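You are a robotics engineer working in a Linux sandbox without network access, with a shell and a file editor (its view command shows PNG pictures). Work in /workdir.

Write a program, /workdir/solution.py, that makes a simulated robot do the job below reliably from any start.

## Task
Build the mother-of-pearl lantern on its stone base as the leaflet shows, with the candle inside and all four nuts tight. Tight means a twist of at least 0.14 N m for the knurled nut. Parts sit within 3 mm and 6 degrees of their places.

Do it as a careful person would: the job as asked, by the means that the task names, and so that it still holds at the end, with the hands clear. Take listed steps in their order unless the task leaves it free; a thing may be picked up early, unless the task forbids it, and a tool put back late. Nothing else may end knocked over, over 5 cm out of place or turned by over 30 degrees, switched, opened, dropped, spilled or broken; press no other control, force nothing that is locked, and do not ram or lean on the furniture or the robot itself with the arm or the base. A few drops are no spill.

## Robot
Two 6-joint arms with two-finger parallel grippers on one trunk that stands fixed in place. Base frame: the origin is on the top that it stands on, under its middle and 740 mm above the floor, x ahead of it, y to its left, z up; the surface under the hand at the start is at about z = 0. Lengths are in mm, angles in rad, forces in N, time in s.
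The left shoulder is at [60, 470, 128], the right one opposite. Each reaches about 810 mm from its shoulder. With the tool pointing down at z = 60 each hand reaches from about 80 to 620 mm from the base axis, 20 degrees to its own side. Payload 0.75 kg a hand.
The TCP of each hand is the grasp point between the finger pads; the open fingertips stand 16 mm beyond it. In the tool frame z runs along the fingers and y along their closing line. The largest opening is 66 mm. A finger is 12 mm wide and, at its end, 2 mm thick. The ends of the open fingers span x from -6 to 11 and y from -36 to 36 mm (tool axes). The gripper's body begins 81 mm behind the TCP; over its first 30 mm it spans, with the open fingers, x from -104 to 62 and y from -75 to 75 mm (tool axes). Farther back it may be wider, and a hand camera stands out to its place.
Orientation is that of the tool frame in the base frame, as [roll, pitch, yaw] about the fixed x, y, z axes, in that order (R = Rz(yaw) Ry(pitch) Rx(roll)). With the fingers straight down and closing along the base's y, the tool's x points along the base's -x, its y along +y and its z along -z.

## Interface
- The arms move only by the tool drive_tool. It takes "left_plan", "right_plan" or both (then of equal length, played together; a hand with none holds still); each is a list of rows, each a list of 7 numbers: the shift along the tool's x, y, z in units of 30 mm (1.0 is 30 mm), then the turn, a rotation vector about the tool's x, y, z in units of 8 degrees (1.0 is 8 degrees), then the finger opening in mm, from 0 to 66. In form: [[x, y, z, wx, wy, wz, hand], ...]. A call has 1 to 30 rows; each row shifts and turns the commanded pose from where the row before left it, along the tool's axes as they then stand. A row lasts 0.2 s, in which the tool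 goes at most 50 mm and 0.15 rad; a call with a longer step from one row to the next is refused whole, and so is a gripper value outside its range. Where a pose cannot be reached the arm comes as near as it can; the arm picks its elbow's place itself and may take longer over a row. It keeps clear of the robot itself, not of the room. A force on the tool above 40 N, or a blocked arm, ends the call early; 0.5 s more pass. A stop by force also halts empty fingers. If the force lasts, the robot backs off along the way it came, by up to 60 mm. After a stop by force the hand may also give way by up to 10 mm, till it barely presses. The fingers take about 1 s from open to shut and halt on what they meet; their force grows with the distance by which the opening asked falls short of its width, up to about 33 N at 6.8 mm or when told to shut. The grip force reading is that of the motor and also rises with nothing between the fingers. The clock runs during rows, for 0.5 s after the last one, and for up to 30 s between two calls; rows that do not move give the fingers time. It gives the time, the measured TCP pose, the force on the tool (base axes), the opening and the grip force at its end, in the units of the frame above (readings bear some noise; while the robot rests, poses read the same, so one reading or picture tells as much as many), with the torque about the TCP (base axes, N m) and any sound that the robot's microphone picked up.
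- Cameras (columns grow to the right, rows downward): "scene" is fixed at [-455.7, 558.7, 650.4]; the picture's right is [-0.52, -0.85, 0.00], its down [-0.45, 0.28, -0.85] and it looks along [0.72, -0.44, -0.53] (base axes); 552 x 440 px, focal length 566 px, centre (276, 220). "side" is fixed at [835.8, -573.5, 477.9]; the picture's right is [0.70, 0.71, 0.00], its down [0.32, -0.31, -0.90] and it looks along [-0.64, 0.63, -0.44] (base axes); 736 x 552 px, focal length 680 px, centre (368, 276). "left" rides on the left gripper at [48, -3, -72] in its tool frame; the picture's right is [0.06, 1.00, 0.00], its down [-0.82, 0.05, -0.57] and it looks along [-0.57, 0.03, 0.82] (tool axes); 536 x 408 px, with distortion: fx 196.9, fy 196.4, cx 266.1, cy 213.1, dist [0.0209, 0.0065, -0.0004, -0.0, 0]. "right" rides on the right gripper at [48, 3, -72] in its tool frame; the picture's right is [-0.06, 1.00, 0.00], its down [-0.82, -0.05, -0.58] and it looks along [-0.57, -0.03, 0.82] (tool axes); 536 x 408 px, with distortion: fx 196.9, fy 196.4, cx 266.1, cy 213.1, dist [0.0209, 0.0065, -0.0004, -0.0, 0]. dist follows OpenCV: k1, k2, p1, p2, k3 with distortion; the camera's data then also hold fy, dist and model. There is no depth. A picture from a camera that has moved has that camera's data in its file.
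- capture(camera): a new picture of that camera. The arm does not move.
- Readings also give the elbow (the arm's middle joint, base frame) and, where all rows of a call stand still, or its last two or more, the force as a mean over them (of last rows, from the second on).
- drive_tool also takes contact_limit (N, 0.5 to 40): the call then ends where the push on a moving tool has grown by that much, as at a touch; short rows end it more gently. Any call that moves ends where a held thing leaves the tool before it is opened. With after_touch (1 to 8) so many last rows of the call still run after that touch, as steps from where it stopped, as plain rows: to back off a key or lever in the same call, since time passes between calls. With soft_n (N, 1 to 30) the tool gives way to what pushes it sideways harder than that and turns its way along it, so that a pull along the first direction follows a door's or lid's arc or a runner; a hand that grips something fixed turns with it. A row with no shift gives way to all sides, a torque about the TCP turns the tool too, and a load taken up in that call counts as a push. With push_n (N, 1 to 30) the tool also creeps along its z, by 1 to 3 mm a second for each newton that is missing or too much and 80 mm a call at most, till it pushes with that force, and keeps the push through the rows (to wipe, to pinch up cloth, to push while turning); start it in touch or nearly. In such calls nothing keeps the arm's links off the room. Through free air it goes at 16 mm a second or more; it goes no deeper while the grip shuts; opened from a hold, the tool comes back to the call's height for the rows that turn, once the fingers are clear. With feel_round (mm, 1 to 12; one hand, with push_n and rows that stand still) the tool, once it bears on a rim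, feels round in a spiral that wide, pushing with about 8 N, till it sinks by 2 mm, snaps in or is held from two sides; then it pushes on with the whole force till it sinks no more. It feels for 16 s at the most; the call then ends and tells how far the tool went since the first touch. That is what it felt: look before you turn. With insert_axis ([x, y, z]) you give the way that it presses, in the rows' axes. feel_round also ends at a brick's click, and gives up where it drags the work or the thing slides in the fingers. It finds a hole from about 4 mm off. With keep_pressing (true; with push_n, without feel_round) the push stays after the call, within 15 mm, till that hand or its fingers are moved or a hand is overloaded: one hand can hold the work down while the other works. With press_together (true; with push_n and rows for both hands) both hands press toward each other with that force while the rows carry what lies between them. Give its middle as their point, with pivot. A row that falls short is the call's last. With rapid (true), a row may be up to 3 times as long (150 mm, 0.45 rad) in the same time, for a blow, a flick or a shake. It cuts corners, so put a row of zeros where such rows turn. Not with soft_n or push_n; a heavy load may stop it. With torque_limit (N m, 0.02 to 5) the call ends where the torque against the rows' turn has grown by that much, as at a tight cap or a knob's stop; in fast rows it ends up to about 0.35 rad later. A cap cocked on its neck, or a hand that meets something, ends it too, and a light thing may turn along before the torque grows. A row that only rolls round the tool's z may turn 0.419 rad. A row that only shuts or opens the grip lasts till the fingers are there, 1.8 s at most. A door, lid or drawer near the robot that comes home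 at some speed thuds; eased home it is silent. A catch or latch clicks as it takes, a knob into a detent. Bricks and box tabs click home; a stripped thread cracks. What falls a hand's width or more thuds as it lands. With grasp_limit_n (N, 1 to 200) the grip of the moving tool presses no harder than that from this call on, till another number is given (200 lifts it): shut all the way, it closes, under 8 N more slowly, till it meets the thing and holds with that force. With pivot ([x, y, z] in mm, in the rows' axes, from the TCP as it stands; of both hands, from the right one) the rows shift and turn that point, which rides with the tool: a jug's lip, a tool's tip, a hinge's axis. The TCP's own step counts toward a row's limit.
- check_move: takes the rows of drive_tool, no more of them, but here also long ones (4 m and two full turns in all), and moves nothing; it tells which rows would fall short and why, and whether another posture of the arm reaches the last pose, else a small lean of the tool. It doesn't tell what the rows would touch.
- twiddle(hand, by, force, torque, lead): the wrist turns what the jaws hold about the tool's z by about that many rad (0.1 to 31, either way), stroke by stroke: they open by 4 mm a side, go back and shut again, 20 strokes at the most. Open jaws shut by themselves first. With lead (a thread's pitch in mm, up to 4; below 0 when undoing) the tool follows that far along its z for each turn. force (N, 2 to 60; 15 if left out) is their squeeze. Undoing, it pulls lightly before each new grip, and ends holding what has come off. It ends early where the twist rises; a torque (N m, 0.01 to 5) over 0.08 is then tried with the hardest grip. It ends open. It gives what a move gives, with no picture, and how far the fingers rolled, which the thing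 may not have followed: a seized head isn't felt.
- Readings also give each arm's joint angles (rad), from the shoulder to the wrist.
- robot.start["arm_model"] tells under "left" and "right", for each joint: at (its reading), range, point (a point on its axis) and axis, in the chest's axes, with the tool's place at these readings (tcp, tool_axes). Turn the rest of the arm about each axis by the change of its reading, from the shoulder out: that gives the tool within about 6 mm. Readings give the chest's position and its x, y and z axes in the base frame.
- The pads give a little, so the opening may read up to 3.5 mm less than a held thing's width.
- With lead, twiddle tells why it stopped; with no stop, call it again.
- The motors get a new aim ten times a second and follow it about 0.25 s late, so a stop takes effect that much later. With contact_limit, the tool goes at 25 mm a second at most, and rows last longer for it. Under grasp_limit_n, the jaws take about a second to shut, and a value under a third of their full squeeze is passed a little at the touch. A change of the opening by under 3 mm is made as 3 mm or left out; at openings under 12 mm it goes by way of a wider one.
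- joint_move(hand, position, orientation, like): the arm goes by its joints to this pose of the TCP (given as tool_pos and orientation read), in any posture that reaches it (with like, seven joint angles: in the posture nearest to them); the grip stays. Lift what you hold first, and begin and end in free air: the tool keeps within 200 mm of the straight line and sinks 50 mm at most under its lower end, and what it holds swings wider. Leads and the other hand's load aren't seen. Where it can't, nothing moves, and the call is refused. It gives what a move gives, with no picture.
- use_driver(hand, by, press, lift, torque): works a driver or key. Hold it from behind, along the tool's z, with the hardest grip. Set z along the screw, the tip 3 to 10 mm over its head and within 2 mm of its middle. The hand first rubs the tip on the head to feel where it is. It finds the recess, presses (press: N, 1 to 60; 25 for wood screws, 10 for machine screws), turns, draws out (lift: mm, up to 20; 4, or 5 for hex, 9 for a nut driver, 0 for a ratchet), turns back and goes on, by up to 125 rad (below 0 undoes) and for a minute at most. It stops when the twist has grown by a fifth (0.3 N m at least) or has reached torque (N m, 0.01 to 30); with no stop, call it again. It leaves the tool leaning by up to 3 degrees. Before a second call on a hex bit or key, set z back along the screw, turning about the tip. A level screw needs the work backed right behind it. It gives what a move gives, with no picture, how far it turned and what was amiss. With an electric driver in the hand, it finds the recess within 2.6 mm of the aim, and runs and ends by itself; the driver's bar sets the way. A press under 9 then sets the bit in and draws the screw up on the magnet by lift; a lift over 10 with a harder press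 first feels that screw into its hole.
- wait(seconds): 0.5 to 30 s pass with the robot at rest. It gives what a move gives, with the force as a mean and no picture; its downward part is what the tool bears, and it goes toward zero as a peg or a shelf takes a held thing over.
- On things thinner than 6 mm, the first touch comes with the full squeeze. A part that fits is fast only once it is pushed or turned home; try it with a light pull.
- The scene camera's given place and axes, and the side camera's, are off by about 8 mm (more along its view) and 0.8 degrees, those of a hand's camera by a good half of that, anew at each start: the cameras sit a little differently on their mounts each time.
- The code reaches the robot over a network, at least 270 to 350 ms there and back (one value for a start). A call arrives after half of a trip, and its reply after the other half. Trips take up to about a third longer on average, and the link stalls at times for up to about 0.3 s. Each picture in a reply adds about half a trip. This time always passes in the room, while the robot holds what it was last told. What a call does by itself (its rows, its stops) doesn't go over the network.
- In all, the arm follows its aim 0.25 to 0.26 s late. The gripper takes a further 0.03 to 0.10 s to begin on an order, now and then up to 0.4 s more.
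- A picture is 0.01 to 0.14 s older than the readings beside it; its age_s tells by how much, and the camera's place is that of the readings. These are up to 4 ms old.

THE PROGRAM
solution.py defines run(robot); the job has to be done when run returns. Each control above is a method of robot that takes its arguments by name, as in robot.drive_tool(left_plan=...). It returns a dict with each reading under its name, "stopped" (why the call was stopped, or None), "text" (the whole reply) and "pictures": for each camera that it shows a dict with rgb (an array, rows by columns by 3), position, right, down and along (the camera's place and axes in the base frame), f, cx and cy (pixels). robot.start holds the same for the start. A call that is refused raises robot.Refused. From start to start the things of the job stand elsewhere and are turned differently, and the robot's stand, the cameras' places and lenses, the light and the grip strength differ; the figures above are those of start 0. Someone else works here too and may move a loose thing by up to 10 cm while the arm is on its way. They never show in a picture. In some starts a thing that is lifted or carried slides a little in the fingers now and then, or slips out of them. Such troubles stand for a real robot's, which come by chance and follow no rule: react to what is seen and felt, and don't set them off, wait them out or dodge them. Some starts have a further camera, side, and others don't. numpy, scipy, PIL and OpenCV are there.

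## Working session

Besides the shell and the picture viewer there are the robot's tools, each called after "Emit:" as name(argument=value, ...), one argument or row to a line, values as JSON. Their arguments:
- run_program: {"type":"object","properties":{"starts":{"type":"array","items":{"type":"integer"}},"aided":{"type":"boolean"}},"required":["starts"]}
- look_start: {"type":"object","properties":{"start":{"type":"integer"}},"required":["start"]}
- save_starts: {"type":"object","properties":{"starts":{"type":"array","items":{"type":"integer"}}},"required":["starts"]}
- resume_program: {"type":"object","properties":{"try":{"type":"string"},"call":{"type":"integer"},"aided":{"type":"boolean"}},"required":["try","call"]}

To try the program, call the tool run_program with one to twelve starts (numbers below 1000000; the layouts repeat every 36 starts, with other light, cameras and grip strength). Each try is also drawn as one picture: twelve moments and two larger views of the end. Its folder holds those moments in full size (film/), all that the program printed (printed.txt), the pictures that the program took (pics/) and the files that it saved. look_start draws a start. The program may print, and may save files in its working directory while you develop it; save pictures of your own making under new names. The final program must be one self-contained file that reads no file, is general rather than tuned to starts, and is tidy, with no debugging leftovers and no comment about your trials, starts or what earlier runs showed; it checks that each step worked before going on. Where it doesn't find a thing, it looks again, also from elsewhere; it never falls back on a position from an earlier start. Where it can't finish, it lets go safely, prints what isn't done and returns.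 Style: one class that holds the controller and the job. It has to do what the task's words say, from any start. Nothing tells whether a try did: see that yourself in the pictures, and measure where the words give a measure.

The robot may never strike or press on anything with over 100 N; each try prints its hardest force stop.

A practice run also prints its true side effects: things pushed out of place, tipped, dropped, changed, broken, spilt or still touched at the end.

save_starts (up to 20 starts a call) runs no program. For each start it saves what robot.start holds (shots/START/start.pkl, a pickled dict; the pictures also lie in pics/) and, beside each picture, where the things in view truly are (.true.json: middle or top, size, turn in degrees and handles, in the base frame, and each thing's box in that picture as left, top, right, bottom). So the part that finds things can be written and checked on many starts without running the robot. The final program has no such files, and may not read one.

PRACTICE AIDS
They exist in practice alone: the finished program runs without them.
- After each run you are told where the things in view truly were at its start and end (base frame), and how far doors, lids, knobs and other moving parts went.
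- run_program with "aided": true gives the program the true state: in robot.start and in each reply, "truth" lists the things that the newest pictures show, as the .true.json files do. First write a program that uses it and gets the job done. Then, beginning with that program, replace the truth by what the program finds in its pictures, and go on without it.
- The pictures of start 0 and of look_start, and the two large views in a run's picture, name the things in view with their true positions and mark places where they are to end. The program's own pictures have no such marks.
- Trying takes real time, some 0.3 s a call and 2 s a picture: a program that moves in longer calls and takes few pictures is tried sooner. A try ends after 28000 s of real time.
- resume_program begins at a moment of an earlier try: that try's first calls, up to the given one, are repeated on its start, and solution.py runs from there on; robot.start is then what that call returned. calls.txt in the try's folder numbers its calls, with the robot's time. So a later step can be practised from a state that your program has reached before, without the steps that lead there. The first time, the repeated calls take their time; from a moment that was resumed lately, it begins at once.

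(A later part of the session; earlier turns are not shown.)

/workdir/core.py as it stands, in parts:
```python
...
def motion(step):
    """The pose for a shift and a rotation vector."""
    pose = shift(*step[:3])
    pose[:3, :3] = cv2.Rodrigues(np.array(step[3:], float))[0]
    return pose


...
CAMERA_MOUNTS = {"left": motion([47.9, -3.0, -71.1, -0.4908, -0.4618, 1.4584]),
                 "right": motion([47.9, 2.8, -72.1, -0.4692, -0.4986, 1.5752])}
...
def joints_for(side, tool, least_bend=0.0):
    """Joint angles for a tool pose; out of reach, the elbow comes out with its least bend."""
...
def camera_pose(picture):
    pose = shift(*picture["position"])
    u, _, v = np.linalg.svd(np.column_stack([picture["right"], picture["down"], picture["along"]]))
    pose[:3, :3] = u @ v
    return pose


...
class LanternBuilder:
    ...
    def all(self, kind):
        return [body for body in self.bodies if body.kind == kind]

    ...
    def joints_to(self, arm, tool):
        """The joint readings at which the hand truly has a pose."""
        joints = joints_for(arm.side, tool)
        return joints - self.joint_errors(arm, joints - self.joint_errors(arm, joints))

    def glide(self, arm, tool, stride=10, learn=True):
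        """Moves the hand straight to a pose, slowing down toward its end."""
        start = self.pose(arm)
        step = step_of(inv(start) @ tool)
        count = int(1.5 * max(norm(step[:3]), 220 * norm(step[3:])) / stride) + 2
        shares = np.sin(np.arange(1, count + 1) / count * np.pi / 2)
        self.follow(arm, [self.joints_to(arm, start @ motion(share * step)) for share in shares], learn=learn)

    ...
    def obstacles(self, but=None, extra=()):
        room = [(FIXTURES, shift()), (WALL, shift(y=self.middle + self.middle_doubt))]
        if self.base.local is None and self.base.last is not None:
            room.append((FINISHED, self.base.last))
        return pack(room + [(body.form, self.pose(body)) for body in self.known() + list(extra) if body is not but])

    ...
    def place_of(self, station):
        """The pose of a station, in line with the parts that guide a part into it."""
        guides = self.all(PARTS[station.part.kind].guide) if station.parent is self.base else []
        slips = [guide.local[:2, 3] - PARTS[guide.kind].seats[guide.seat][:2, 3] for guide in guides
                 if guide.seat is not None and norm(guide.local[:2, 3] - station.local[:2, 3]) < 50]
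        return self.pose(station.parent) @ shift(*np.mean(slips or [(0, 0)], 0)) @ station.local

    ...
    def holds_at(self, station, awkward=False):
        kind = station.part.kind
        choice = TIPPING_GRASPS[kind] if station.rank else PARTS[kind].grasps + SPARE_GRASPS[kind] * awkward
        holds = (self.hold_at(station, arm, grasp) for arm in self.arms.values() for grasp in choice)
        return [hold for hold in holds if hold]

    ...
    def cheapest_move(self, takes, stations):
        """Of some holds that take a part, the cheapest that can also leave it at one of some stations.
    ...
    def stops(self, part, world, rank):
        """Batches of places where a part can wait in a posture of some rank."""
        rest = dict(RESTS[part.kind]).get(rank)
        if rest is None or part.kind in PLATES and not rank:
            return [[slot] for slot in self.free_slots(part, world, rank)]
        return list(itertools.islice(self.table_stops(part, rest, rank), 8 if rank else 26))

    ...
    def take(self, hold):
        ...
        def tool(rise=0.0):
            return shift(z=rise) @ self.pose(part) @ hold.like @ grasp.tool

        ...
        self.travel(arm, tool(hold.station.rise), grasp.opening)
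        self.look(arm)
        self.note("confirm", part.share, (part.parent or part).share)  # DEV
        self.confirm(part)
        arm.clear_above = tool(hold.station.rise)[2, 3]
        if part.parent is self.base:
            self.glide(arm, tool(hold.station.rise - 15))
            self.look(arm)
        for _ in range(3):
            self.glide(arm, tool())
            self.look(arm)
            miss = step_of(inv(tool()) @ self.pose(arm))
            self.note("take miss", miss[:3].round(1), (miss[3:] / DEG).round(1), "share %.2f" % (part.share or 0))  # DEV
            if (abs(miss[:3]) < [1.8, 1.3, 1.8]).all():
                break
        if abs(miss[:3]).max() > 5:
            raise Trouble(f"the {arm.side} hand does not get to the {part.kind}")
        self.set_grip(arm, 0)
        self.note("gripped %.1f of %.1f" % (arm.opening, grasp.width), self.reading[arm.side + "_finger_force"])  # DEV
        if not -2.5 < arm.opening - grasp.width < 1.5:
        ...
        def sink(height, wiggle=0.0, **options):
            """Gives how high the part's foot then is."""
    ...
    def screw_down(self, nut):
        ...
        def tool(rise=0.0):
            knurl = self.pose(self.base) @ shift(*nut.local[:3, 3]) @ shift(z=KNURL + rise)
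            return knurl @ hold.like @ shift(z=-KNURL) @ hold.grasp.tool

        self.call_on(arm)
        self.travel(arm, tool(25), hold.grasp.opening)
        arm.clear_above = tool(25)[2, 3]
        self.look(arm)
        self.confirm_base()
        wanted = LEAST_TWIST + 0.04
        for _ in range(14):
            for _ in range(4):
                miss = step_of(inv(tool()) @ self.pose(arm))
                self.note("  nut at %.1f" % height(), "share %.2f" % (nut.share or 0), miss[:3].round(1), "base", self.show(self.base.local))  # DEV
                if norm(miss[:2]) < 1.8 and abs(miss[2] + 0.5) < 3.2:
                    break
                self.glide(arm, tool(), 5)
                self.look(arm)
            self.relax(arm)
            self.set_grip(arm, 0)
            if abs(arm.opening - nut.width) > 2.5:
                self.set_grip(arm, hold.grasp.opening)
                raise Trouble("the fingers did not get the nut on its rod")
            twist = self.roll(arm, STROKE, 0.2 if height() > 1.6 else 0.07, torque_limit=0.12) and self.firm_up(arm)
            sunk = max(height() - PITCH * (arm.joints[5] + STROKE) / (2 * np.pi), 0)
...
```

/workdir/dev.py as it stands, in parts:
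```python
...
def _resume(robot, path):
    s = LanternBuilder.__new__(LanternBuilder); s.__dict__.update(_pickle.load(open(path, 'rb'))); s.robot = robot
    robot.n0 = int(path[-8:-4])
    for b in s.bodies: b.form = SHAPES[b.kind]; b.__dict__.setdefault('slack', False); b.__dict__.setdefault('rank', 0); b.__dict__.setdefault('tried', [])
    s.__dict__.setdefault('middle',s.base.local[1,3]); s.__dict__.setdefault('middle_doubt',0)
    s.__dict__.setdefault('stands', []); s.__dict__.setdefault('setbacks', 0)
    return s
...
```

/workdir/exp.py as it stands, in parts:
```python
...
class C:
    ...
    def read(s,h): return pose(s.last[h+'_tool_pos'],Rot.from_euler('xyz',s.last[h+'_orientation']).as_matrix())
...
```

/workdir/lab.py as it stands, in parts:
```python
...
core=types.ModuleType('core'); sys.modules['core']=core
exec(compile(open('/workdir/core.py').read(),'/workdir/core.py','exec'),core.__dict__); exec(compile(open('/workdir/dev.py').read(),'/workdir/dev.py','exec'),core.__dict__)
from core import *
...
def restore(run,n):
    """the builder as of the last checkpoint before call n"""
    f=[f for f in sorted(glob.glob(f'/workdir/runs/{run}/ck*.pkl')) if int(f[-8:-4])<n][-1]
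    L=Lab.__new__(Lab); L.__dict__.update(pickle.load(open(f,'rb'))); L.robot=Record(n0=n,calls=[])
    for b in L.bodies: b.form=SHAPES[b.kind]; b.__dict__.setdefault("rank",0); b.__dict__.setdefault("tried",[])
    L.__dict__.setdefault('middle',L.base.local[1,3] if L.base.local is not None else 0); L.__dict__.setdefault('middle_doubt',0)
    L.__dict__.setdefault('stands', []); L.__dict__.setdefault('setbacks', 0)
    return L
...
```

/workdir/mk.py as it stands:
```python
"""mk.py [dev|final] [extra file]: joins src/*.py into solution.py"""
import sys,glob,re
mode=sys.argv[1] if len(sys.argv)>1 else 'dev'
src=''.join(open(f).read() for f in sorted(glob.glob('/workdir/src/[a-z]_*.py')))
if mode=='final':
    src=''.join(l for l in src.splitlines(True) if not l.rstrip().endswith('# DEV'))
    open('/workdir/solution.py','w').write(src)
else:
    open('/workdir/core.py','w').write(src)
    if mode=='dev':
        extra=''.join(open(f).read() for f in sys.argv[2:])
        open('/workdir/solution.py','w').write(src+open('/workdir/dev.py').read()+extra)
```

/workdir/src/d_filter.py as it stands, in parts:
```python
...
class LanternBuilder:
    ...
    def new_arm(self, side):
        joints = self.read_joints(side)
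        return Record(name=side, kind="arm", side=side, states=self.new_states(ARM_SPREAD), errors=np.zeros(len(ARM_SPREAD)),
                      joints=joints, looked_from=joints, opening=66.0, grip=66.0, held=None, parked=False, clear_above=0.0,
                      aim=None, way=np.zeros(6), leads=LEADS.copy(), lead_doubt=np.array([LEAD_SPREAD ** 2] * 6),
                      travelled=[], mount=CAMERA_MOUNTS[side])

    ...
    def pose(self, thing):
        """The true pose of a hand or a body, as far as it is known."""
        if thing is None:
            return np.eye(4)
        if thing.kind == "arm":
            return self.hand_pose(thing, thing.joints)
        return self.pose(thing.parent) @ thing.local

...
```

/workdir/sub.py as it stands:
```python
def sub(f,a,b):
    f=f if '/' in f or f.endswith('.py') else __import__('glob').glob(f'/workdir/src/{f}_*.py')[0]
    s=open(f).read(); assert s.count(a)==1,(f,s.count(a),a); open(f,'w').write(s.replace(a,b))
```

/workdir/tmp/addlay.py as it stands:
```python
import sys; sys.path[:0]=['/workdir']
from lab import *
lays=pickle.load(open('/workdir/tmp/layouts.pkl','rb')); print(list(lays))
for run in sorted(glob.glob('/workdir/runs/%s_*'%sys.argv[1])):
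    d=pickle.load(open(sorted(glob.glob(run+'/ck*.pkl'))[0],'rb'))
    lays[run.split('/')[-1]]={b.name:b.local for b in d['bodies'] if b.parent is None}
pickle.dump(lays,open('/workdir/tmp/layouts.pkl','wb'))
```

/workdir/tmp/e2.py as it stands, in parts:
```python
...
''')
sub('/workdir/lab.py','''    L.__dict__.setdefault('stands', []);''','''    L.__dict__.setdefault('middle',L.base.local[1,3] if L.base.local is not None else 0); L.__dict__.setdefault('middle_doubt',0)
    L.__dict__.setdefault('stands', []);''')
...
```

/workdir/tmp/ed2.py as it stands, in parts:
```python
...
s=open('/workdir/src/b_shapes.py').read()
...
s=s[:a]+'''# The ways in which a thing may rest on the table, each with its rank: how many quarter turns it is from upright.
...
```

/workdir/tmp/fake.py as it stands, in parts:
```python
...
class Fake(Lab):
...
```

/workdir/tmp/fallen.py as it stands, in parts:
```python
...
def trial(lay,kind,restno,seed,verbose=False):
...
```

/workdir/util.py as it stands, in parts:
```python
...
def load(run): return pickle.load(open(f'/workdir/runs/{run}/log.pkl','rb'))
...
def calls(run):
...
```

```bash
cd /workdir; cat > tmp/short.py <<'E'
import sys; sys.path.insert(0,'/workdir')
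from lab import *
rows=[]
for f in sorted(glob.glob('/workdir/runs/023_*/moves.pkl')):
    for m in pickle.load(open(f,'rb')):
        if m['learn']:
            d=m['path'][-1]-m['start']
            for j in range(6): rows.append((j,abs(d[j]),(m['path'][-1][j]-m['end'][j])*np.sign(d[j]),abs(m['end'][j]-m['start'][j]),m['way'][j]==np.sign(d[j]),m['leads'][j,2]))
R=np.array(rows)
for j in range(6):
    print('joint',j,'lead %.1f +- %.1f'%(1e3*R[R[:,0]==j,5].mean(),1e3*R[R[:,0]==j,5].std()))
    for lo,hi in ((0,1e-3),(1e-3,2e-3),(2e-3,4e-3),(4e-3,8e-3),(8e-3,16e-3),(16e-3,.05),(.05,.2),(.2,9)):
        r=R[(R[:,0]==j)&(R[:,1]>=lo)&(R[:,1]<hi)]
        if len(r): print('   asked %5.0f-%5.0f n %4d short by %5.1f +- %4.1f  unmoved %.2f'%(lo*1e3,hi*1e3,len(r),1e3*r[:,2].mean(),1e3*r[:,2].std(),(r[:,3]<5e-4).mean()))
E
python tmp/short.py
cat > tmp/short2.py <<'E'
import sys; sys.path.insert(0,'/workdir')
from lab import *
np.set_printoptions(precision=1,linewidth=220)
for m in pickle.load(open('/workdir/runs/023_start115/moves.pkl','rb')):
    if 798<m['n']<860: print(m['n'],m['learn'],'asked',1e3*(m['path'][-1]-m['start']),'went',1e3*(m['end']-m['start']),'aim-end',1e3*(m['aim']-m['end']),m['way'])
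E
python tmp/short2.py
```

```text
joint 0 lead 1.9 +- 1.0
   asked     0-    1 n  986 short by   0.1 +-  1.5  unmoved 0.39
   asked     1-    2 n  288 short by   0.1 +-  1.9  unmoved 0.17
   asked     2-    4 n  364 short by   0.8 +-  2.3  unmoved 0.16
   asked     4-    8 n  231 short by   1.5 +-  2.6  unmoved 0.06
   asked     8-   16 n   41 short by   2.1 +-  2.9  unmoved 0.00
   asked    16-   50 n   26 short by   1.2 +-  3.4  unmoved 0.00
   asked    50-  200 n  170 short by   0.2 +-  3.2  unmoved 0.00
   asked   200- 9000 n  969 short by   0.8 +-  3.3  unmoved 0.00
joint 1 lead 8.9 +- 1.8
   asked     0-    1 n  125 short by  -0.1 +-  3.2  unmoved 0.10
   asked     1-    2 n  123 short by  -0.4 +-  3.2  unmoved 0.18
   asked     2-    4 n  209 short by   0.4 +-  4.2  unmoved 0.08
   asked     4-    8 n  267 short by   1.5 +-  4.8  unmoved 0.05
   asked     8-   16 n  267 short by   2.1 +-  5.1  unmoved 0.02
   asked    16-   50 n  453 short by   1.5 +-  5.3  unmoved 0.00
   asked    50-  200 n  676 short by   0.8 +-  4.0  unmoved 0.00
   asked   200- 9000 n  955 short by   0.9 +-  5.8  unmoved 0.00
joint 2 lead 7.1 +- 1.8
   asked     0-    1 n   46 short by  -0.9 +-  4.8  unmoved 0.09
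   asked     1-    2 n   37 short by  -0.7 +-  5.2  unmoved 0.14
   asked     2-    4 n   77 short by  -0.6 +-  5.5  unmoved 0.06
   asked     4-    8 n  136 short by   0.8 +-  6.2  unmoved 0.07
   asked     8-   16 n  158 short by   2.2 +-  8.1  unmoved 0.03
   asked    16-   50 n  481 short by   2.0 +-  8.8  unmoved 0.01
   asked    50-  200 n 1101 short by   1.4 +-  6.9  unmoved 0.00
   asked   200- 9000 n 1039 short by   0.7 +- 10.2  unmoved 0.00
joint 3 lead 1.7 +- 1.1
   asked     0-    1 n  678 short by   0.3 +-  1.9  unmoved 0.40
   asked     1-    2 n  291 short by   0.1 +-  2.2  unmoved 0.19
   asked     2-    4 n  507 short by   0.1 +-  2.8  unmoved 0.11
   asked     4-    8 n  415 short by   0.8 +-  3.2  unmoved 0.05
   asked     8-   16 n  263 short by   1.1 +-  3.6  unmoved 0.01
   asked    16-   50 n  264 short by   0.4 +-  4.4  unmoved 0.00
   asked    50-  200 n  222 short by   0.9 +-  4.4  unmoved 0.00
   asked   200- 9000 n  435 short by   3.7 +-  4.4  unmoved 0.00
joint 4 lead 3.5 +- 1.5
   asked     0-    1 n   58 short by   0.5 +-  3.8  unmoved 0.19
   asked     1-    2 n   50 short by  -0.5 +-  4.1  unmoved 0.20
   asked     2-    4 n  102 short by  -0.5 +-  4.1  unmoved 0.15
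   asked     4-    8 n  172 short by   0.7 +-  5.3  unmoved 0.06
   asked     8-   16 n  169 short by   2.6 +-  6.4  unmoved 0.02
   asked    16-   50 n  362 short by   0.6 +-  6.0  unmoved 0.00
   asked    50-  200 n 1130 short by   0.7 +-  5.1  unmoved 0.00
   asked   200- 9000 n 1032 short by   0.6 +-  5.7  unmoved 0.00
joint 5 lead 2.5 +- 1.3
   asked     0-    1 n  417 short by   0.1 +-  3.1  unmoved 0.25
   asked     1-    2 n  193 short by  -0.3 +-  2.9  unmoved 0.20
   asked     2-    4 n  280 short by   0.0 +-  3.5  unmoved 0.15
   asked     4-    8 n  305 short by   0.8 +-  3.9  unmoved 0.04
   asked     8-   16 n  241 short by   1.5 +-  4.0  unmoved 0.00
   asked    16-   50 n  318 short by   1.2 +-  5.0  unmoved 0.00
   asked    50-  200 n  338 short by   0.3 +-  4.6  unmoved 0.00
   asked   200- 9000 n  983 short by   1.2 +-  4.2  unmoved 0.00
799 True asked [  3.3  -3.3  87.3   4.9 -87.9   7.1] went [ -1.1  -5.1  90.4  -0.  -91.6   4.1] aim-end [  5.4 -39.2  -2.    5.5   2.    5.7] [ 1. -1.  1.  1. -1.  1.]
801 True asked [ 3.8  4.7 -6.6  4.8  5.2  7.5] went [-0.7  5.6 -4.8  3.  -1.6  5.5] aim-end [  5.5  -7.  -15.    2.5  10.    4.7] [ 1.  1. -1.  1.  1.  1.]
803 True asked [ 3.7  1.  -5.1  2.2  6.7  4. ] went [-1.1  3.5 -7.2  0.3  3.3  2. ] aim-end [  5.7  -8.1 -13.1   2.5   6.4   5.3] [ 1.  1. -1.  1.  1.  1.]
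805 True asked [ 3.7 -0.3 -1.7  2.1  3.   3.6] went [-1.2  2.4 -6.1  0.1  2.   0.3] aim-end [  5.9  -8.3 -11.4   2.6   5.2   6.6] [ 1.  1. -1.  1.  1.  1.]
807 False asked [0. 0. 0. 0. 0. 0.] went [-2.9  4.1 -6.  -0.2  0.9 -1.8] aim-end [  3.1 -27.4  -2.6   0.    1.3   2.4] [0. 0. 0. 0. 0. 0.]
813 True asked [ 5.9  1.6 -3.1  1.8  6.9 18.3] went [-1.4  3.3 -5.5  2.8  4.5 10.1] aim-end [  8.4  -7.3 -13.2  -0.4   6.6  11.5] [ 1.  1. -1.  1.  1.  1.]
815 True asked [ 5.3  1.  -1.5 -0.1  2.9  9.6] went [-0.   3.4 -5.4 -4.3  1.4  9.2] aim-end [  6.3  -7.6 -12.5   4.8   6.8   5.8] [ 1.  1. -1.  1.  1.  1.]
817 True asked [ 3.9 -0.3  0.4  3.5  2.9  0.9] went [-1.1  4.3 -3.7 -0.6  0.7 -0.9] aim-end [  6.   -9.8 -12.2   4.8   7.5   7. ] [ 1.  1. -1.  1.  1.  1.]
819 True asked [ 3.6 -0.7 -0.1  3.8  3.3  1.5] went [-1.4  4.  -6.5 -0.5  1.2 -1. ] aim-end [  6.  -10.  -10.1   4.9   7.3   7.8] [ 1.  1. -1.  1.  1.  1.]
821 False asked [0. 0. 0. 0. 0. 0.] went [-4.6  3.1 -5.9 -0.4  1.3 -4.1] aim-end [  4.7 -26.4  -2.9   0.2   1.5   5.7] [0. 0. 0. 0. 0. 0.]
827 True asked [ 3.   1.9 -1.7  3.4  3.5 17.3] went [-1.1  4.7 -8.4  2.9  4.  15.2] aim-end [ 5.1 -8.5 -9.5  1.2  4.7  7.4] [ 1.  1. -1.  1.  1.  1.]
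829 False asked [0. 0. 0. 0. 0. 0.] went [-1.   4.1 -4.7 -0.1  2.8 -0.4] aim-end [  1.1 -27.5  -3.8  -0.1   0.1   2.3] [0. 0. 0. 0. 0. 0.]
835 True asked [ 5.3  2.5  0.9  4.2  3.5 12.5] went [-1.4  3.3  4.8  4.  -2.   5.3] aim-end [  7.6  -6.7 -12.5   0.8  10.8  12.9] [1. 1. 0. 1. 1. 1.]
837 True asked [ 4.8  2.3 -8.9  1.4  7.5  6.5] went [-2.   2.8 -6.8  0.9  4.5 -1. ] aim-end [  7.8  -5.9 -17.7   1.5   8.3  14.6] [ 1.  1. -1.  1.  1.  1.]
839 True asked [ 4.9  1.9 -7.2  0.9  5.2  2.2] went [-2.   4.5 -5.4  0.4  2.4 -0.5] aim-end [  7.9  -8.  -19.1   1.4   9.4   9.8] [ 1.  1. -1.  1.  1.  1.]
841 True asked [ 5.1  1.5 -6.3  0.6  5.2  2.1] went [-1.8  4.1 -5.5  0.3  2.6  1.3] aim-end [  7.9  -7.6 -19.5   1.3   9.3   7.9] [ 1.  1. -1.  1.  1.  1.]
843 False asked [0. 0. 0. 0. 0. 0.] went [-1.8  3.  -2.7  0.2 -0.5 -1.2] aim-end [  2.  -25.9  -8.2  -0.2   4.2   3.9] [0. 0. 0. 0. 0. 0.]
849 True asked [ 7.4  1.4 -5.4  1.3  8.4 15.9] went [-0.8  2.9 -4.7 -0.8 -0.9 13.4] aim-end [  9.2  -6.4 -20.2   3.1  16.    9.6] [ 1.  1. -1.  1.  1.  1.]
851 True asked [ 6.6  1.7 -5.5  1.1 10.8  2.7] went [-1.2  3.7 -5.9  1.4  1.6 -0.5] aim-end [  8.8  -7.  -20.6   0.7  15.9  10.8] [ 1.  1. -1.  1.  1.  1.]
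853 True asked [ 6.3  1.2 -4.6  1.  10.8  3.1] went [-1.5  3.5 -5.3  1.3  1.6 -0.5] aim-end [  8.7  -6.9 -21.5   0.7  15.8  11.2] [ 1.  1. -1.  1.  1.  1.]
855 True asked [ 6.1  0.9 -4.2  0.8 10.9  3.4] went [ 0.4  3.3 -7.1  1.1  1.8 -0.4] aim-end [  6.7  -6.8 -20.3   0.6  15.8  11.4] [ 1.  1. -1.  1.  1.  1.]
857 False asked [0. 0. 0. 0. 0. 0.] went [-1.8  2.9 -0.2  1.  -7.6 -0.6] aim-end [  2.  -25.3 -13.3  -1.   11.3   3.6] [0. 0. 0. 0. 0. 0.]
```

```bash
cd /workdir; cat > tmp/short3.py <<'E'
import sys; sys.path.insert(0,'/workdir')
from lab import *
rows=[]
for f in sorted(glob.glob('/workdir/runs/023_*/moves.pkl')):
    run=f.split('/')[-2]; start,cs=calls(run); M=pickle.load(open(f,'rb'))
    def after(m):
        if m['n']<len(cs) and cs[m['n']][0]=='capture':
            side,p=list(cs[m['n']][2]['pictures'].items())[0]
            if side==m['side']: return joints_for(side,camera_pose(p)@inv(CAMERA_MOUNTS[side]))
    for a,b in zip(M,M[1:]):
        if a['learn'] and b['learn'] and a['side']==b['side'] and b['n']==a['n']+2 and abs(b['path'][-1]-a['path'][-1]).max()<0.012:
            qa,qb=after(a),after(b)
            if qa is None or qb is None: continue
            for j in range(6): rows.append((j,a['way'][j],b['way'][j],a['path'][-1][j]-qa[j],b['path'][-1][j]-qb[j],b['aim'][j]-a['aim'][j],qb[j]-qa[j],b['path'][-1][j]-qa[j]))
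R=np.array(rows); R[:,3:]*=1e3
for j in range(6):
    for name,sel in (('same',R[:,1]*R[:,2]>0),('rev ',R[:,1]*R[:,2]<0)):
        r=R[(R[:,0]==j)&sel]; w=r[:,2]
        k=np.polyfit(r[:,3]*w,r[:,4]*w,1)
        k2=np.polyfit(r[:,5]*w,r[:,6]*w,1)
        print(j,name,len(r),'r1 %.1f+-%.1f r2 %.1f+-%.1f'%((r[:,3]*w).mean(),(r[:,3]*w).std(),(r[:,4]*w).mean(),(r[:,4]*w).std()),'r2=%.2f r1 %+.1f, rest %.1f'%(*k,(r[:,4]*w-np.polyval(k,r[:,3]*w)).std()),
          '| went=%.2f daim %+.1f rest %.1f'%(*k2,(r[:,6]*w-np.polyval(k2,r[:,5]*w)).std()))
E
python tmp/short3.py
```

```text
0 same 167 r1 1.7+-2.0 r2 1.0+-2.0 r2=0.84 r1 -0.4, rest 1.0 | went=0.67 daim +0.7 rest 1.0
0 rev  46 r1 2.0+-1.2 r2 0.4+-1.8 r2=0.12 r1 +0.2, rest 1.8 | went=0.51 daim -0.6 rest 1.7
1 same 149 r1 3.4+-3.2 r2 1.2+-3.0 r2=0.60 r1 -0.8, rest 2.3 | went=0.75 daim +1.9 rest 2.3
1 rev  60 r1 3.3+-3.2 r2 1.9+-3.6 r2=0.62 r1 -0.2, rest 3.0 | went=0.12 daim -2.4 rest 2.6
2 same 132 r1 6.8+-6.8 r2 3.3+-6.5 r2=0.72 r1 -1.6, rest 4.3 | went=1.04 daim +2.5 rest 4.4
2 rev  81 r1 6.5+-4.8 r2 0.9+-5.9 r2=0.37 r1 -1.5, rest 5.7 | went=0.73 daim -5.3 rest 4.9
3 same 166 r1 2.2+-2.5 r2 1.3+-2.5 r2=0.61 r1 -0.0, rest 2.0 | went=0.80 daim +0.8 rest 2.1
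3 rev  39 r1 2.2+-2.0 r2 0.7+-2.6 r2=0.07 r1 +0.5, rest 2.6 | went=0.71 daim -1.2 rest 2.4
4 same 140 r1 4.8+-4.2 r2 1.7+-5.1 r2=0.78 r1 -2.0, rest 3.9 | went=0.85 daim +2.5 rest 3.8
4 rev  74 r1 4.6+-3.7 r2 -0.5+-5.1 r2=0.28 r1 -1.8, rest 5.0 | went=0.64 daim +0.1 rest 5.0
5 same 164 r1 2.7+-3.2 r2 1.2+-3.3 r2=0.57 r1 -0.3, rest 2.7 | went=0.85 daim +1.3 rest 2.7
5 rev  52 r1 2.9+-2.0 r2 -0.0+-3.2 r2=0.37 r1 -1.1, rest 3.2 | went=0.62 daim -0.6 rest 2.9
```

```bash
cd /workdir; cat > tmp/e3.py <<'E'
import sys; sys.path.insert(0,'/workdir')
from sub import sub
sub('f','''    def glide(self, arm, tool, stride=10, learn=True):
        """Moves the hand straight to a pose, slowing down toward its end."""
        start = self.pose(arm)
''','''    def glide(self, arm, tool, stride=10, learn=True, again=False):
        """Moves the hand straight to a pose, slowing down toward its end; a further try makes up for the last one's miss."""
        arm.beyond = again * np.clip(arm.beyond + 0.6 * (arm.goal - arm.joints), -0.01, 0.01)
        arm.goal, start = self.joints_to(arm, tool), self.pose(arm)
''')
sub('f','''[self.joints_to(arm, start @ motion(share * step)) for share in shares], learn=learn)''','''[self.joints_to(arm, start @ motion(share * step)) + share * arm.beyond for share in shares], learn=learn)''')
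sub('d','''travelled=[], mount''','''travelled=[], goal=joints, beyond=np.zeros(6), mount''')
sub('h','''        for _ in range(3):
            self.glide(arm, tool())
''','''        for tries in range(3):
            self.glide(arm, tool(), again=tries > 0)
''')
sub('h','''            for _ in range(3):
                grip = part.local
                sink(gate + 5)
''','''            for tries in range(3):
                grip = part.local
                sink(gate + 5, again=tries > 0)
''')
sub('h','''            for _ in range(4):
                miss = step_of''','''            for tries in range(4):
                miss = step_of''')
sub('h','''norm(miss[:2]) < 1.8 and''','''norm(miss[:2]) < 1.5 and''')
sub('h','''self.glide(arm, tool(), 5)''','''self.glide(arm, tool(), 5, again=tries > 0)''')
sub('/workdir/lab.py','''    L.__dict__.setdefault('stands', []);''','''    for a in L.arms.values(): a.__dict__.setdefault('goal',a.joints); a.__dict__.setdefault('beyond',np.zeros(6))
    L.__dict__.setdefault('stands', []);''')
sub('/workdir/dev.py','''    s.__dict__.setdefault('stands', []);''','''    for a in s.arms.values(): a.__dict__.setdefault('goal',a.joints); a.__dict__.setdefault('beyond',np.zeros(6))
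    s.__dict__.setdefault('stands', []);''')
E
python tmp/e3.py; python mk.py core; python tmp/addlay.py 023; (timeout 500 python tmp/fallen.py nut 3 0 14 > tmp/o1.txt 2>&1 &); timeout 500 python tmp/fallen.py nut 3 14 28; sleep 20; cat tmp/o1.txt
```

```text
['009_start1', '009_start10', '009_start12', '009_start15', '009_start18', '009_start2', '009_start23', '009_start29', '009_start3', '009_start5', '009_start7', '009_start9', '018_start36', '018_start39', '018_start40', '018_start41', '018_start42', '018_start44', '018_start45', '018_start47', '018_start48', '018_start49', '018_start51', '018_start58', '021_start73', '021_start74', '021_start75', '021_start79', '021_start82', '021_start86', '021_start88', '021_start89', '021_start90', '021_start91', '021_start92', '021_start93']
14 nut at [ 248. -171.] yaw -129: ok steps 6 11s  nut 1R-132* nut 1R-45* nut 1R0
15 nut at [ 234. -319.] yaw -154: ok steps 6 6s  nut 1R-132* nut 1R-45* nut 1L-0
16 nut at [140.  34.] yaw 16: LOOP steps 14 48s  nut 1L-132* nut 1L-132* nut 1L-132* nut 1L-132* nut 1L-132* nut 1L-132* nut 1L-132*
17 nut at [ 251. -175.] yaw 77: ok steps 6 6s  nut 1R-132* nut 1L-45* nut 1L-0
18 nut at [ 213. -292.] yaw -11: ok steps 6 5s  nut 1R-132* nut 1L-45* nut 1L-0
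19 nut at [ 210. -308.] yaw 112: ok steps 6 10s  nut 1R-132* nut 1L45* nut 1R0
20 nut at [119. 149.] yaw 147: ok steps 6 8s  nut 1R-132* nut 1R-45* nut 1L0
21 nut at [ 260. -271.] yaw -15: ok steps 6 7s  nut 1R-132* nut 1L45* nut 1L0
22 nut at [ 320. -315.] yaw 172: ok steps 6 6s  nut 1R-132* nut 1L45* nut 1L0
23 nut at [ 162. -270.] yaw -125: ok steps 6 8s  nut 1R-132* nut 1R-45* nut 1R0
24 nut at [ 218. -111.] yaw -157: ok steps 6 7s  nut 1R-132* nut 1L45* nut 1R0
25 nut at [   9. -194.] yaw 1: LOOP steps 14 49s  nut 1L-132* nut 1L-132* nut 1L-132* nut 1L-132* nut 1L-132* nut 1L-132* nut 1L-132*
26 nut at [ 188. -202.] yaw -67: ok steps 6 6s  nut 1L-132* nut 1R-45* nut 1R0
27 nut at [ 118. -218.] yaw -25: ok steps 6 10s  nut 1L-132* nut 1L-45* nut 1R0
0 nut at [ 135. -154.] yaw -67: ok steps 6 11s  nut 1L-132* nut 1R-45* nut 1R0
1 nut at [168. 314.] yaw 112: ok steps 6 8s  nut 1L-132* nut 1L45* nut 1L0
2 nut at [ 182. -311.] yaw 99: ok steps 6 6s  nut 1R-132* nut 1R-45* nut 1L0
3 nut at [ 213. -100.] yaw 34: ok steps 6 9s  nut 1L-132* nut 1R45* nut 1L0
4 nut at [ 442. -293.] yaw -141: ok steps 6 8s  nut 1R-132* nut 1R-45* nut 1L0
5 nut at [ 290. -150.] yaw 19: LOOP steps 14 49s  nut 1R-132* nut 1L-132* nut 1L-132* nut 1L-132* nut 1L-132* nut 1L-132* nut 1L-132*
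6 nut at [434. -44.] yaw -5: ok steps 6 8s  nut 1R-132* nut 1L-45* nut 1L0
7 nut at [122. 225.] yaw -73: ok steps 6 6s  nut 1R-132* nut 1L45* nut 1L0
8 nut at [ 278. -433.] yaw 38: ok steps 6 7s  nut 1R-132* nut 1L-45* nut 1R0
9 nut at [477.  77.] yaw -102: no hand can bring a nut to its place steps 0 0s  
10 nut at [ 511. -340.] yaw -175: ok steps 6 7s  nut 1R-132* nut 1L-45* nut 1R0
11 nut at [ 319. -458.] yaw 53: ok steps 6 8s  nut 1R-132* nut 1L-45* nut 1R0
12 nut at [ 182. -224.] yaw 126: ok steps 6 7s  nut 1L-132* nut 1R-45* nut 1L-0
13 nut at [ 323. -348.] yaw -32: ok steps 6 6s  nut 1R-132* nut 1L-45* nut 1R0
```

```bash
cd /workdir; cat > tmp/loop.py <<'E'
import sys; sys.path[:0]=['/workdir','/workdir/tmp']
import fallen; from fallen import *
class Stop(Exception): pass
orig=Fake.plan; cnt=[0]
def plan(s,part,takes):
    cnt[0]+=1
    if cnt[0]==3:
        world=s.obstacles(part); print('at',s.pose(part)[:3,3].round(),[(t.arm.side,np.degrees(np.arctan2(t.grasp.tool[0,2],-t.grasp.tool[2,2])).round()) for t in takes])
        g0=sum(s.stops(part,world,0)[:8],[])
        print([s.place_of(g)[:2,3].round().tolist() for g in g0])
        for b in s.stops(part,world,1):
            print(s.place_of(b[0])[:2,3].round(),''.join('F' if s.cheapest_move(takes,[x]) else '.' for x in b),''.join('O' if s.cheapest_move(s.holds_at(x),g0) else '.' for x in b))
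        raise Stop
    return orig(s,part,takes)
Fake.plan=plan
lays=list(pickle.load(open('/workdir/tmp/layouts.pkl','rb')).values())
for seed in (5,16,25):
    cnt[0]=0
    try: trial(lays[seed%len(lays)],'nut',3,seed)
    except Stop: pass
E
python tmp/loop.py
```

```text
at [120. -40.  22.] [('left', np.float64(-132.0)), ('right', np.float64(-132.0))]
[[120.0, -40.0], [120.0, 40.0], [140.0, 0.0], [100.0, -80.0], [100.0, 80.0], [140.0, -80.0], [160.0, -40.0], [160.0, 40.0]]
[109. -40.] ..F......... ........O...
[109.  40.] ........F.F. .OO.O.......
[129.   0.] ............ ............
[ 89. -80.] ..F.F....... ........O.O.
[89. 80.] ........F.F. .OO.O.......
[129. -80.] .F.......F.. ...O...O....
[149. -40.] ............ ............
[149.  40.] ............ ..O.........
at [120.  40.  22.] [('left', np.float64(-132.0))]
[[120.0, -40.0], [120.0, 40.0], [140.0, 0.0], [100.0, 80.0], [140.0, 80.0], [80.0, -80.0], [160.0, 40.0], [100.0, 0.0]]
[109. -40.] ............ ........O...
[109.  40.] ........F.F. ..O.O.......
[129.   0.] ............ ............
[89. 80.] ........F.F. .OO.O.......
[129.  80.] ...F...F...F ..O..O...O..
[ 69. -80.] ............ ........O.O.
[149.  40.] ............ ..O.........
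[89.  0.] ........F... ..O.........
at [120.  40.  22.] [('left', np.float64(-132.0))]
[[120.0, -40.0], [120.0, 40.0], [140.0, 0.0], [100.0, -80.0], [100.0, 80.0], [140.0, -80.0], [160.0, -40.0], [160.0, 40.0]]
[109. -40.] ............ ........O...
[109.  40.] ........F.F. .OO.O.......
[129.   0.] ............ ............
[ 89. -80.] ............ ........O.O.
[89. 80.] ........F.F. .OO.O.......
[129. -80.] ............ ...O...O....
[149. -40.] ............ ............
[149.  40.] ............ ..O.........
```

```bash
cd /workdir; cat > tmp/e4.py <<'E'
import sys; sys.path.insert(0,'/workdir')
from sub import sub
sub('g','''            if best:
                break
            goals = sum(batches[:8], [])
''','''            goals = sum(batches[:8], [])
            best = best or self.cheapest_move(takes, goals * (rank < part.rank))
            if best:
                break
''')
sub('g','''by way of stops if need be."""
        world''','''by way of stops if need be.

        Where no such way is in sight, it is a gain to bring a fallen part nearer to upright.
        """
        world''')
E
python tmp/e4.py; python mk.py core; cat tmp/addlay.py; (for s in 5 16 25; do timeout 500 python tmp/fallen.py nut 3 $s $((s+1)); done; timeout 300 python tmp/fallen.py nut 2 0 12) > tmp/o1.txt 2>&1 & cd /workdir; timeout 200 python tmp/fallen.py pane 1 0 8; timeout 200 python tmp/fallen.py panel 1 8 16;  timeout 100 python tmp/fallen.py post 1 0 8; wait; cat tmp/o1.txt
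```

```text
import sys; sys.path[:0]=['/workdir']
from lab import *
lays=pickle.load(open('/workdir/tmp/layouts.pkl','rb')); print(list(lays))
for run in sorted(glob.glob('/workdir/runs/%s_*'%sys.argv[1])):
    d=pickle.load(open(sorted(glob.glob(run+'/ck*.pkl'))[0],'rb'))
    lays[run.split('/')[-1]]={b.name:b.local for b in d['bodies'] if b.parent is None}
pickle.dump(lays,open('/workdir/tmp/layouts.pkl','wb'))
0 pane at [ 342. -440.] yaw -157: ok steps 8 8s  paneR-135* paneR90* paneR45* paneR12
1 pane at [141. 303.] yaw 22: no hand can bring a pane to its place steps 4 4s  paneL12 paneR12
2 pane at [ 153. -316.] yaw 9: no hand can bring a pane to its place steps 12 10s  paneL12 paneL12 paneL12 paneL12 paneL12 paneL12
3 pane at [ 237. -108.] yaw -129: LOOP steps 14 11s  paneR90* paneR24 paneR12 paneR12 paneL12 paneL12 paneR24
4 pane at [206.  68.] yaw 164: ok steps 10 7s  paneL-135* paneR90* paneL90* paneL45* paneL12
5 pane at [ 301. -409.] yaw -72: no hand can bring a pane to its place steps 8 7s  paneR12 paneR12 paneL12 paneR12
6 pane at [192.  -6.] yaw -95: no hand can bring a pane to its place steps 4 4s  paneL12 paneR12
7 pane at [149. 233.] yaw -163: ok steps 6 4s  paneR90* paneR45* paneR24
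8 panel at [188. -24.] yaw -33: no hand can bring a panel to its place steps 0 0s  
9 panel at [199. 165.] yaw 11: no hand can bring a panel to its place steps 0 2s  
10 panel at [380.  23.] yaw 95: ok steps 8 5s  panelL90* panelL45* panelL36* panelR-6d6
11 panel at [ 150. -240.] yaw -109: ok steps 8 7s  panelR-135* panelL90* panelL45* panelL-6d6
12 panel at [ 166. -236.] yaw 36: no hand can bring a panel to its place steps 0 2s  
13 panel at [134.  89.] yaw -102: no hand can bring a panel to its place steps 0 3s  
14 panel at [205. 203.] yaw 152: no hand can bring a panel to its place steps 0 3s  
15 panel at [ 242. -337.] yaw 116: ok steps 8 10s  panelR-99* panelL90* panelL45* panelL12d22
0 post at [ 239. -343.] yaw 146: ok steps 2 0s  postR45
1 post at [187. 266.] yaw 112: no hand can bring a post to its place steps 0 0s  
2 post at [436. 146.] yaw 114: ok steps 2 1s  postL-60
3 post at [ 271. -242.] yaw -122: ok steps 4 4s  postR90* postL-45
4 post at [193. 126.] yaw -106: ok steps 2 1s  postL45
5 post at [183. 203.] yaw 132: ok steps 2 0s  postL-60
6 post at [146. 106.] yaw -87: ok steps 2 1s  postL60
7 post at [107. 275.] yaw -73: ok steps 2 0s  postL45
5 nut at [ 290. -150.] yaw 19: ok steps 8 21s  nut 1R-132* nut 1L90* nut 1L-45* nut 1R-0
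16 nut at [140.  34.] yaw 16: ok steps 8 17s  nut 1L-132* nut 1L75* nut 1L45* nut 1L0
25 nut at [   9. -194.] yaw 1: ok steps 8 20s  nut 1R-132* nut 1L90* nut 1L-45* nut 1R-0
0 nut at [ 131. -144.] yaw -67: ok steps 4 3s  nut 1R-45* nut 1R0
1 nut at [172. 304.] yaw 112: ok steps 6 9s  nut 1L-25* nut 1L-45* nut 1L0
2 nut at [ 184. -322.] yaw 99: ok steps 4 3s  nut 1R45* nut 1L-0
3 nut at [ 204. -106.] yaw 34: ok steps 6 9s  nut 1L-55* nut 1L45* nut 1L0
4 nut at [ 451. -287.] yaw -141: ok steps 6 10s  nut 1R90* nut 1R45* nut 1L0
5 nut at [ 280. -154.] yaw 19: ok steps 6 10s  nut 1R60* nut 1L45* nut 1R-0
6 nut at [423. -43.] yaw -5: no hand can bring a nut to its place steps 0 0s  
7 nut at [119. 235.] yaw -73: ok steps 4 7s  nut 1R-45* nut 1L0
8 nut at [ 269. -439.] yaw 38: ok steps 4 4s  nut 1R-45* nut 1R0
9 nut at [479.  88.] yaw -102: ok steps 6 10s  nut 1L63* nut 1R-45* nut 1L-0
10 nut at [ 522. -339.] yaw -175: ok steps 6 9s  nut 1R68* nut 1R-45* nut 1R0
11 nut at [ 312. -466.] yaw 53: ok steps 4 5s  nut 1R-45* nut 1R0
```

```bash
cd /workdir; python - <<'E'
from sub import sub
sub('g','''        movable = [pane for pane in self.all("pane") if pane.kind == loose[0].kind and pane.seat is not None and pane.handled < 2]
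''','''        movable = [pane for pane in self.all("pane")
                   if loose[0].kind == "pane" and not loose[0].rank and pane.seat is not None and pane.handled < 2]
''')
E
python mk.py core; (timeout 300 python tmp/fake.py 109 115 129 > tmp/o1.txt 2>&1 &); timeout 300 python tmp/fake.py 110 127 137; sleep 10; cat tmp/o1.txt; python mk.py dev; cp -r src tmp/src_024
```

```text
023_start110 [283. -52.] ok moves 44 rows 3003 39s
   cup 1L0 candlL-0 postR12 postR24 postL24 postL12* postR12 panelL-6d6 panelL-6d6 panelL24d32 panelL0* panelR-6d6 paneR12 paneR12 paneR12 paneR12 frameR0 nut 4R0 nut 1R-0 nut 2L0 nut 3R0 cowlL12
023_start127 [331. -99.] ok moves 52 rows 3506 45s
   cup 1L0* cup 1R0 candlL0* candlR0 postR12 postR24 postR36 postL36 panelL36d44 panelL36* panelR-6d6 panelL36* panelR-6d6 panelL36* panelR-6d6 paneR12 paneR12 paneR12 paneR12 frameR0 nut 3R0 nut 4R0 nut 2R0 nut 1R0 cowlL12* cowlR0
023_start137 [334.  -2.] ok moves 48 rows 3167 35s
   nut 4R0* cup 1L-24* cup 1L0 candlL0 postL12 postL24 postL24 postL12* postR24 panelL-6d6 panelL0d10 panelL24d32 panelL0* panelR0d10 paneR12 paneR12 paneR24 paneR36 frameR0 nut 4L0 nut 2R0 nut 1R0 nut 3L0 cowlL12
023_start109 [ 331. -100.] ok moves 54 rows 3607 54s
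   nut 1R0* nut 3L0* cup 1L0* cup 1R0 candlR0 postR12 postR24 postR36 postL36 panelL36d44 panelL36* panelR-6d6 panelL36* panelR-6d6 panelL36* panelR-6d6 paneR12 paneR12 paneR12 paneR24 frameR0 nut 4R0 nut 1R-0 nut 3R0 nut 2R0 cowlL0* cowlR0
023_start115 [ 331. -100.] ok moves 52 rows 3563 37s
   cup 1L0* cup 1R0 candlL-7* candlR0 postR12 postR12 postR0 postR24 panelL36d44 panelL36* panelR-6d6 panelL36* panelR-6d6 panelL36* panelR-6d6 paneR12 paneR12 paneR12 paneR12 frameR0 nut 3R0 nut 1R0 nut 4R0 nut 2R0 cowlL0* cowlR0
023_start129 [336.  -1.] ok moves 50 rows 3319 39s
   nut 1R-24* nut 4R0* cup 1L0 candlL0 postL12 postL24 postL24 postL12* postR24 panelL-6d6 panelL0d10 panelL24d32 panelL0* panelR0d10 paneR12 paneR12 paneR24 paneR36 frameR0 nut 2R0 nut 4L0 nut 1R0 nut 3R0* nut 3L0 cowlL12
```

```bash
cd /workdir; diff -r src tmp/src_024 && echo same; python mk.py dev; python -c "import ast;ast.parse(open('solution.py').read());print('ok')"; grep -c dragged solution.py; ls runs | tail -3
```

```text
same
ok
6
023_start129
023_start131
023_start137
```

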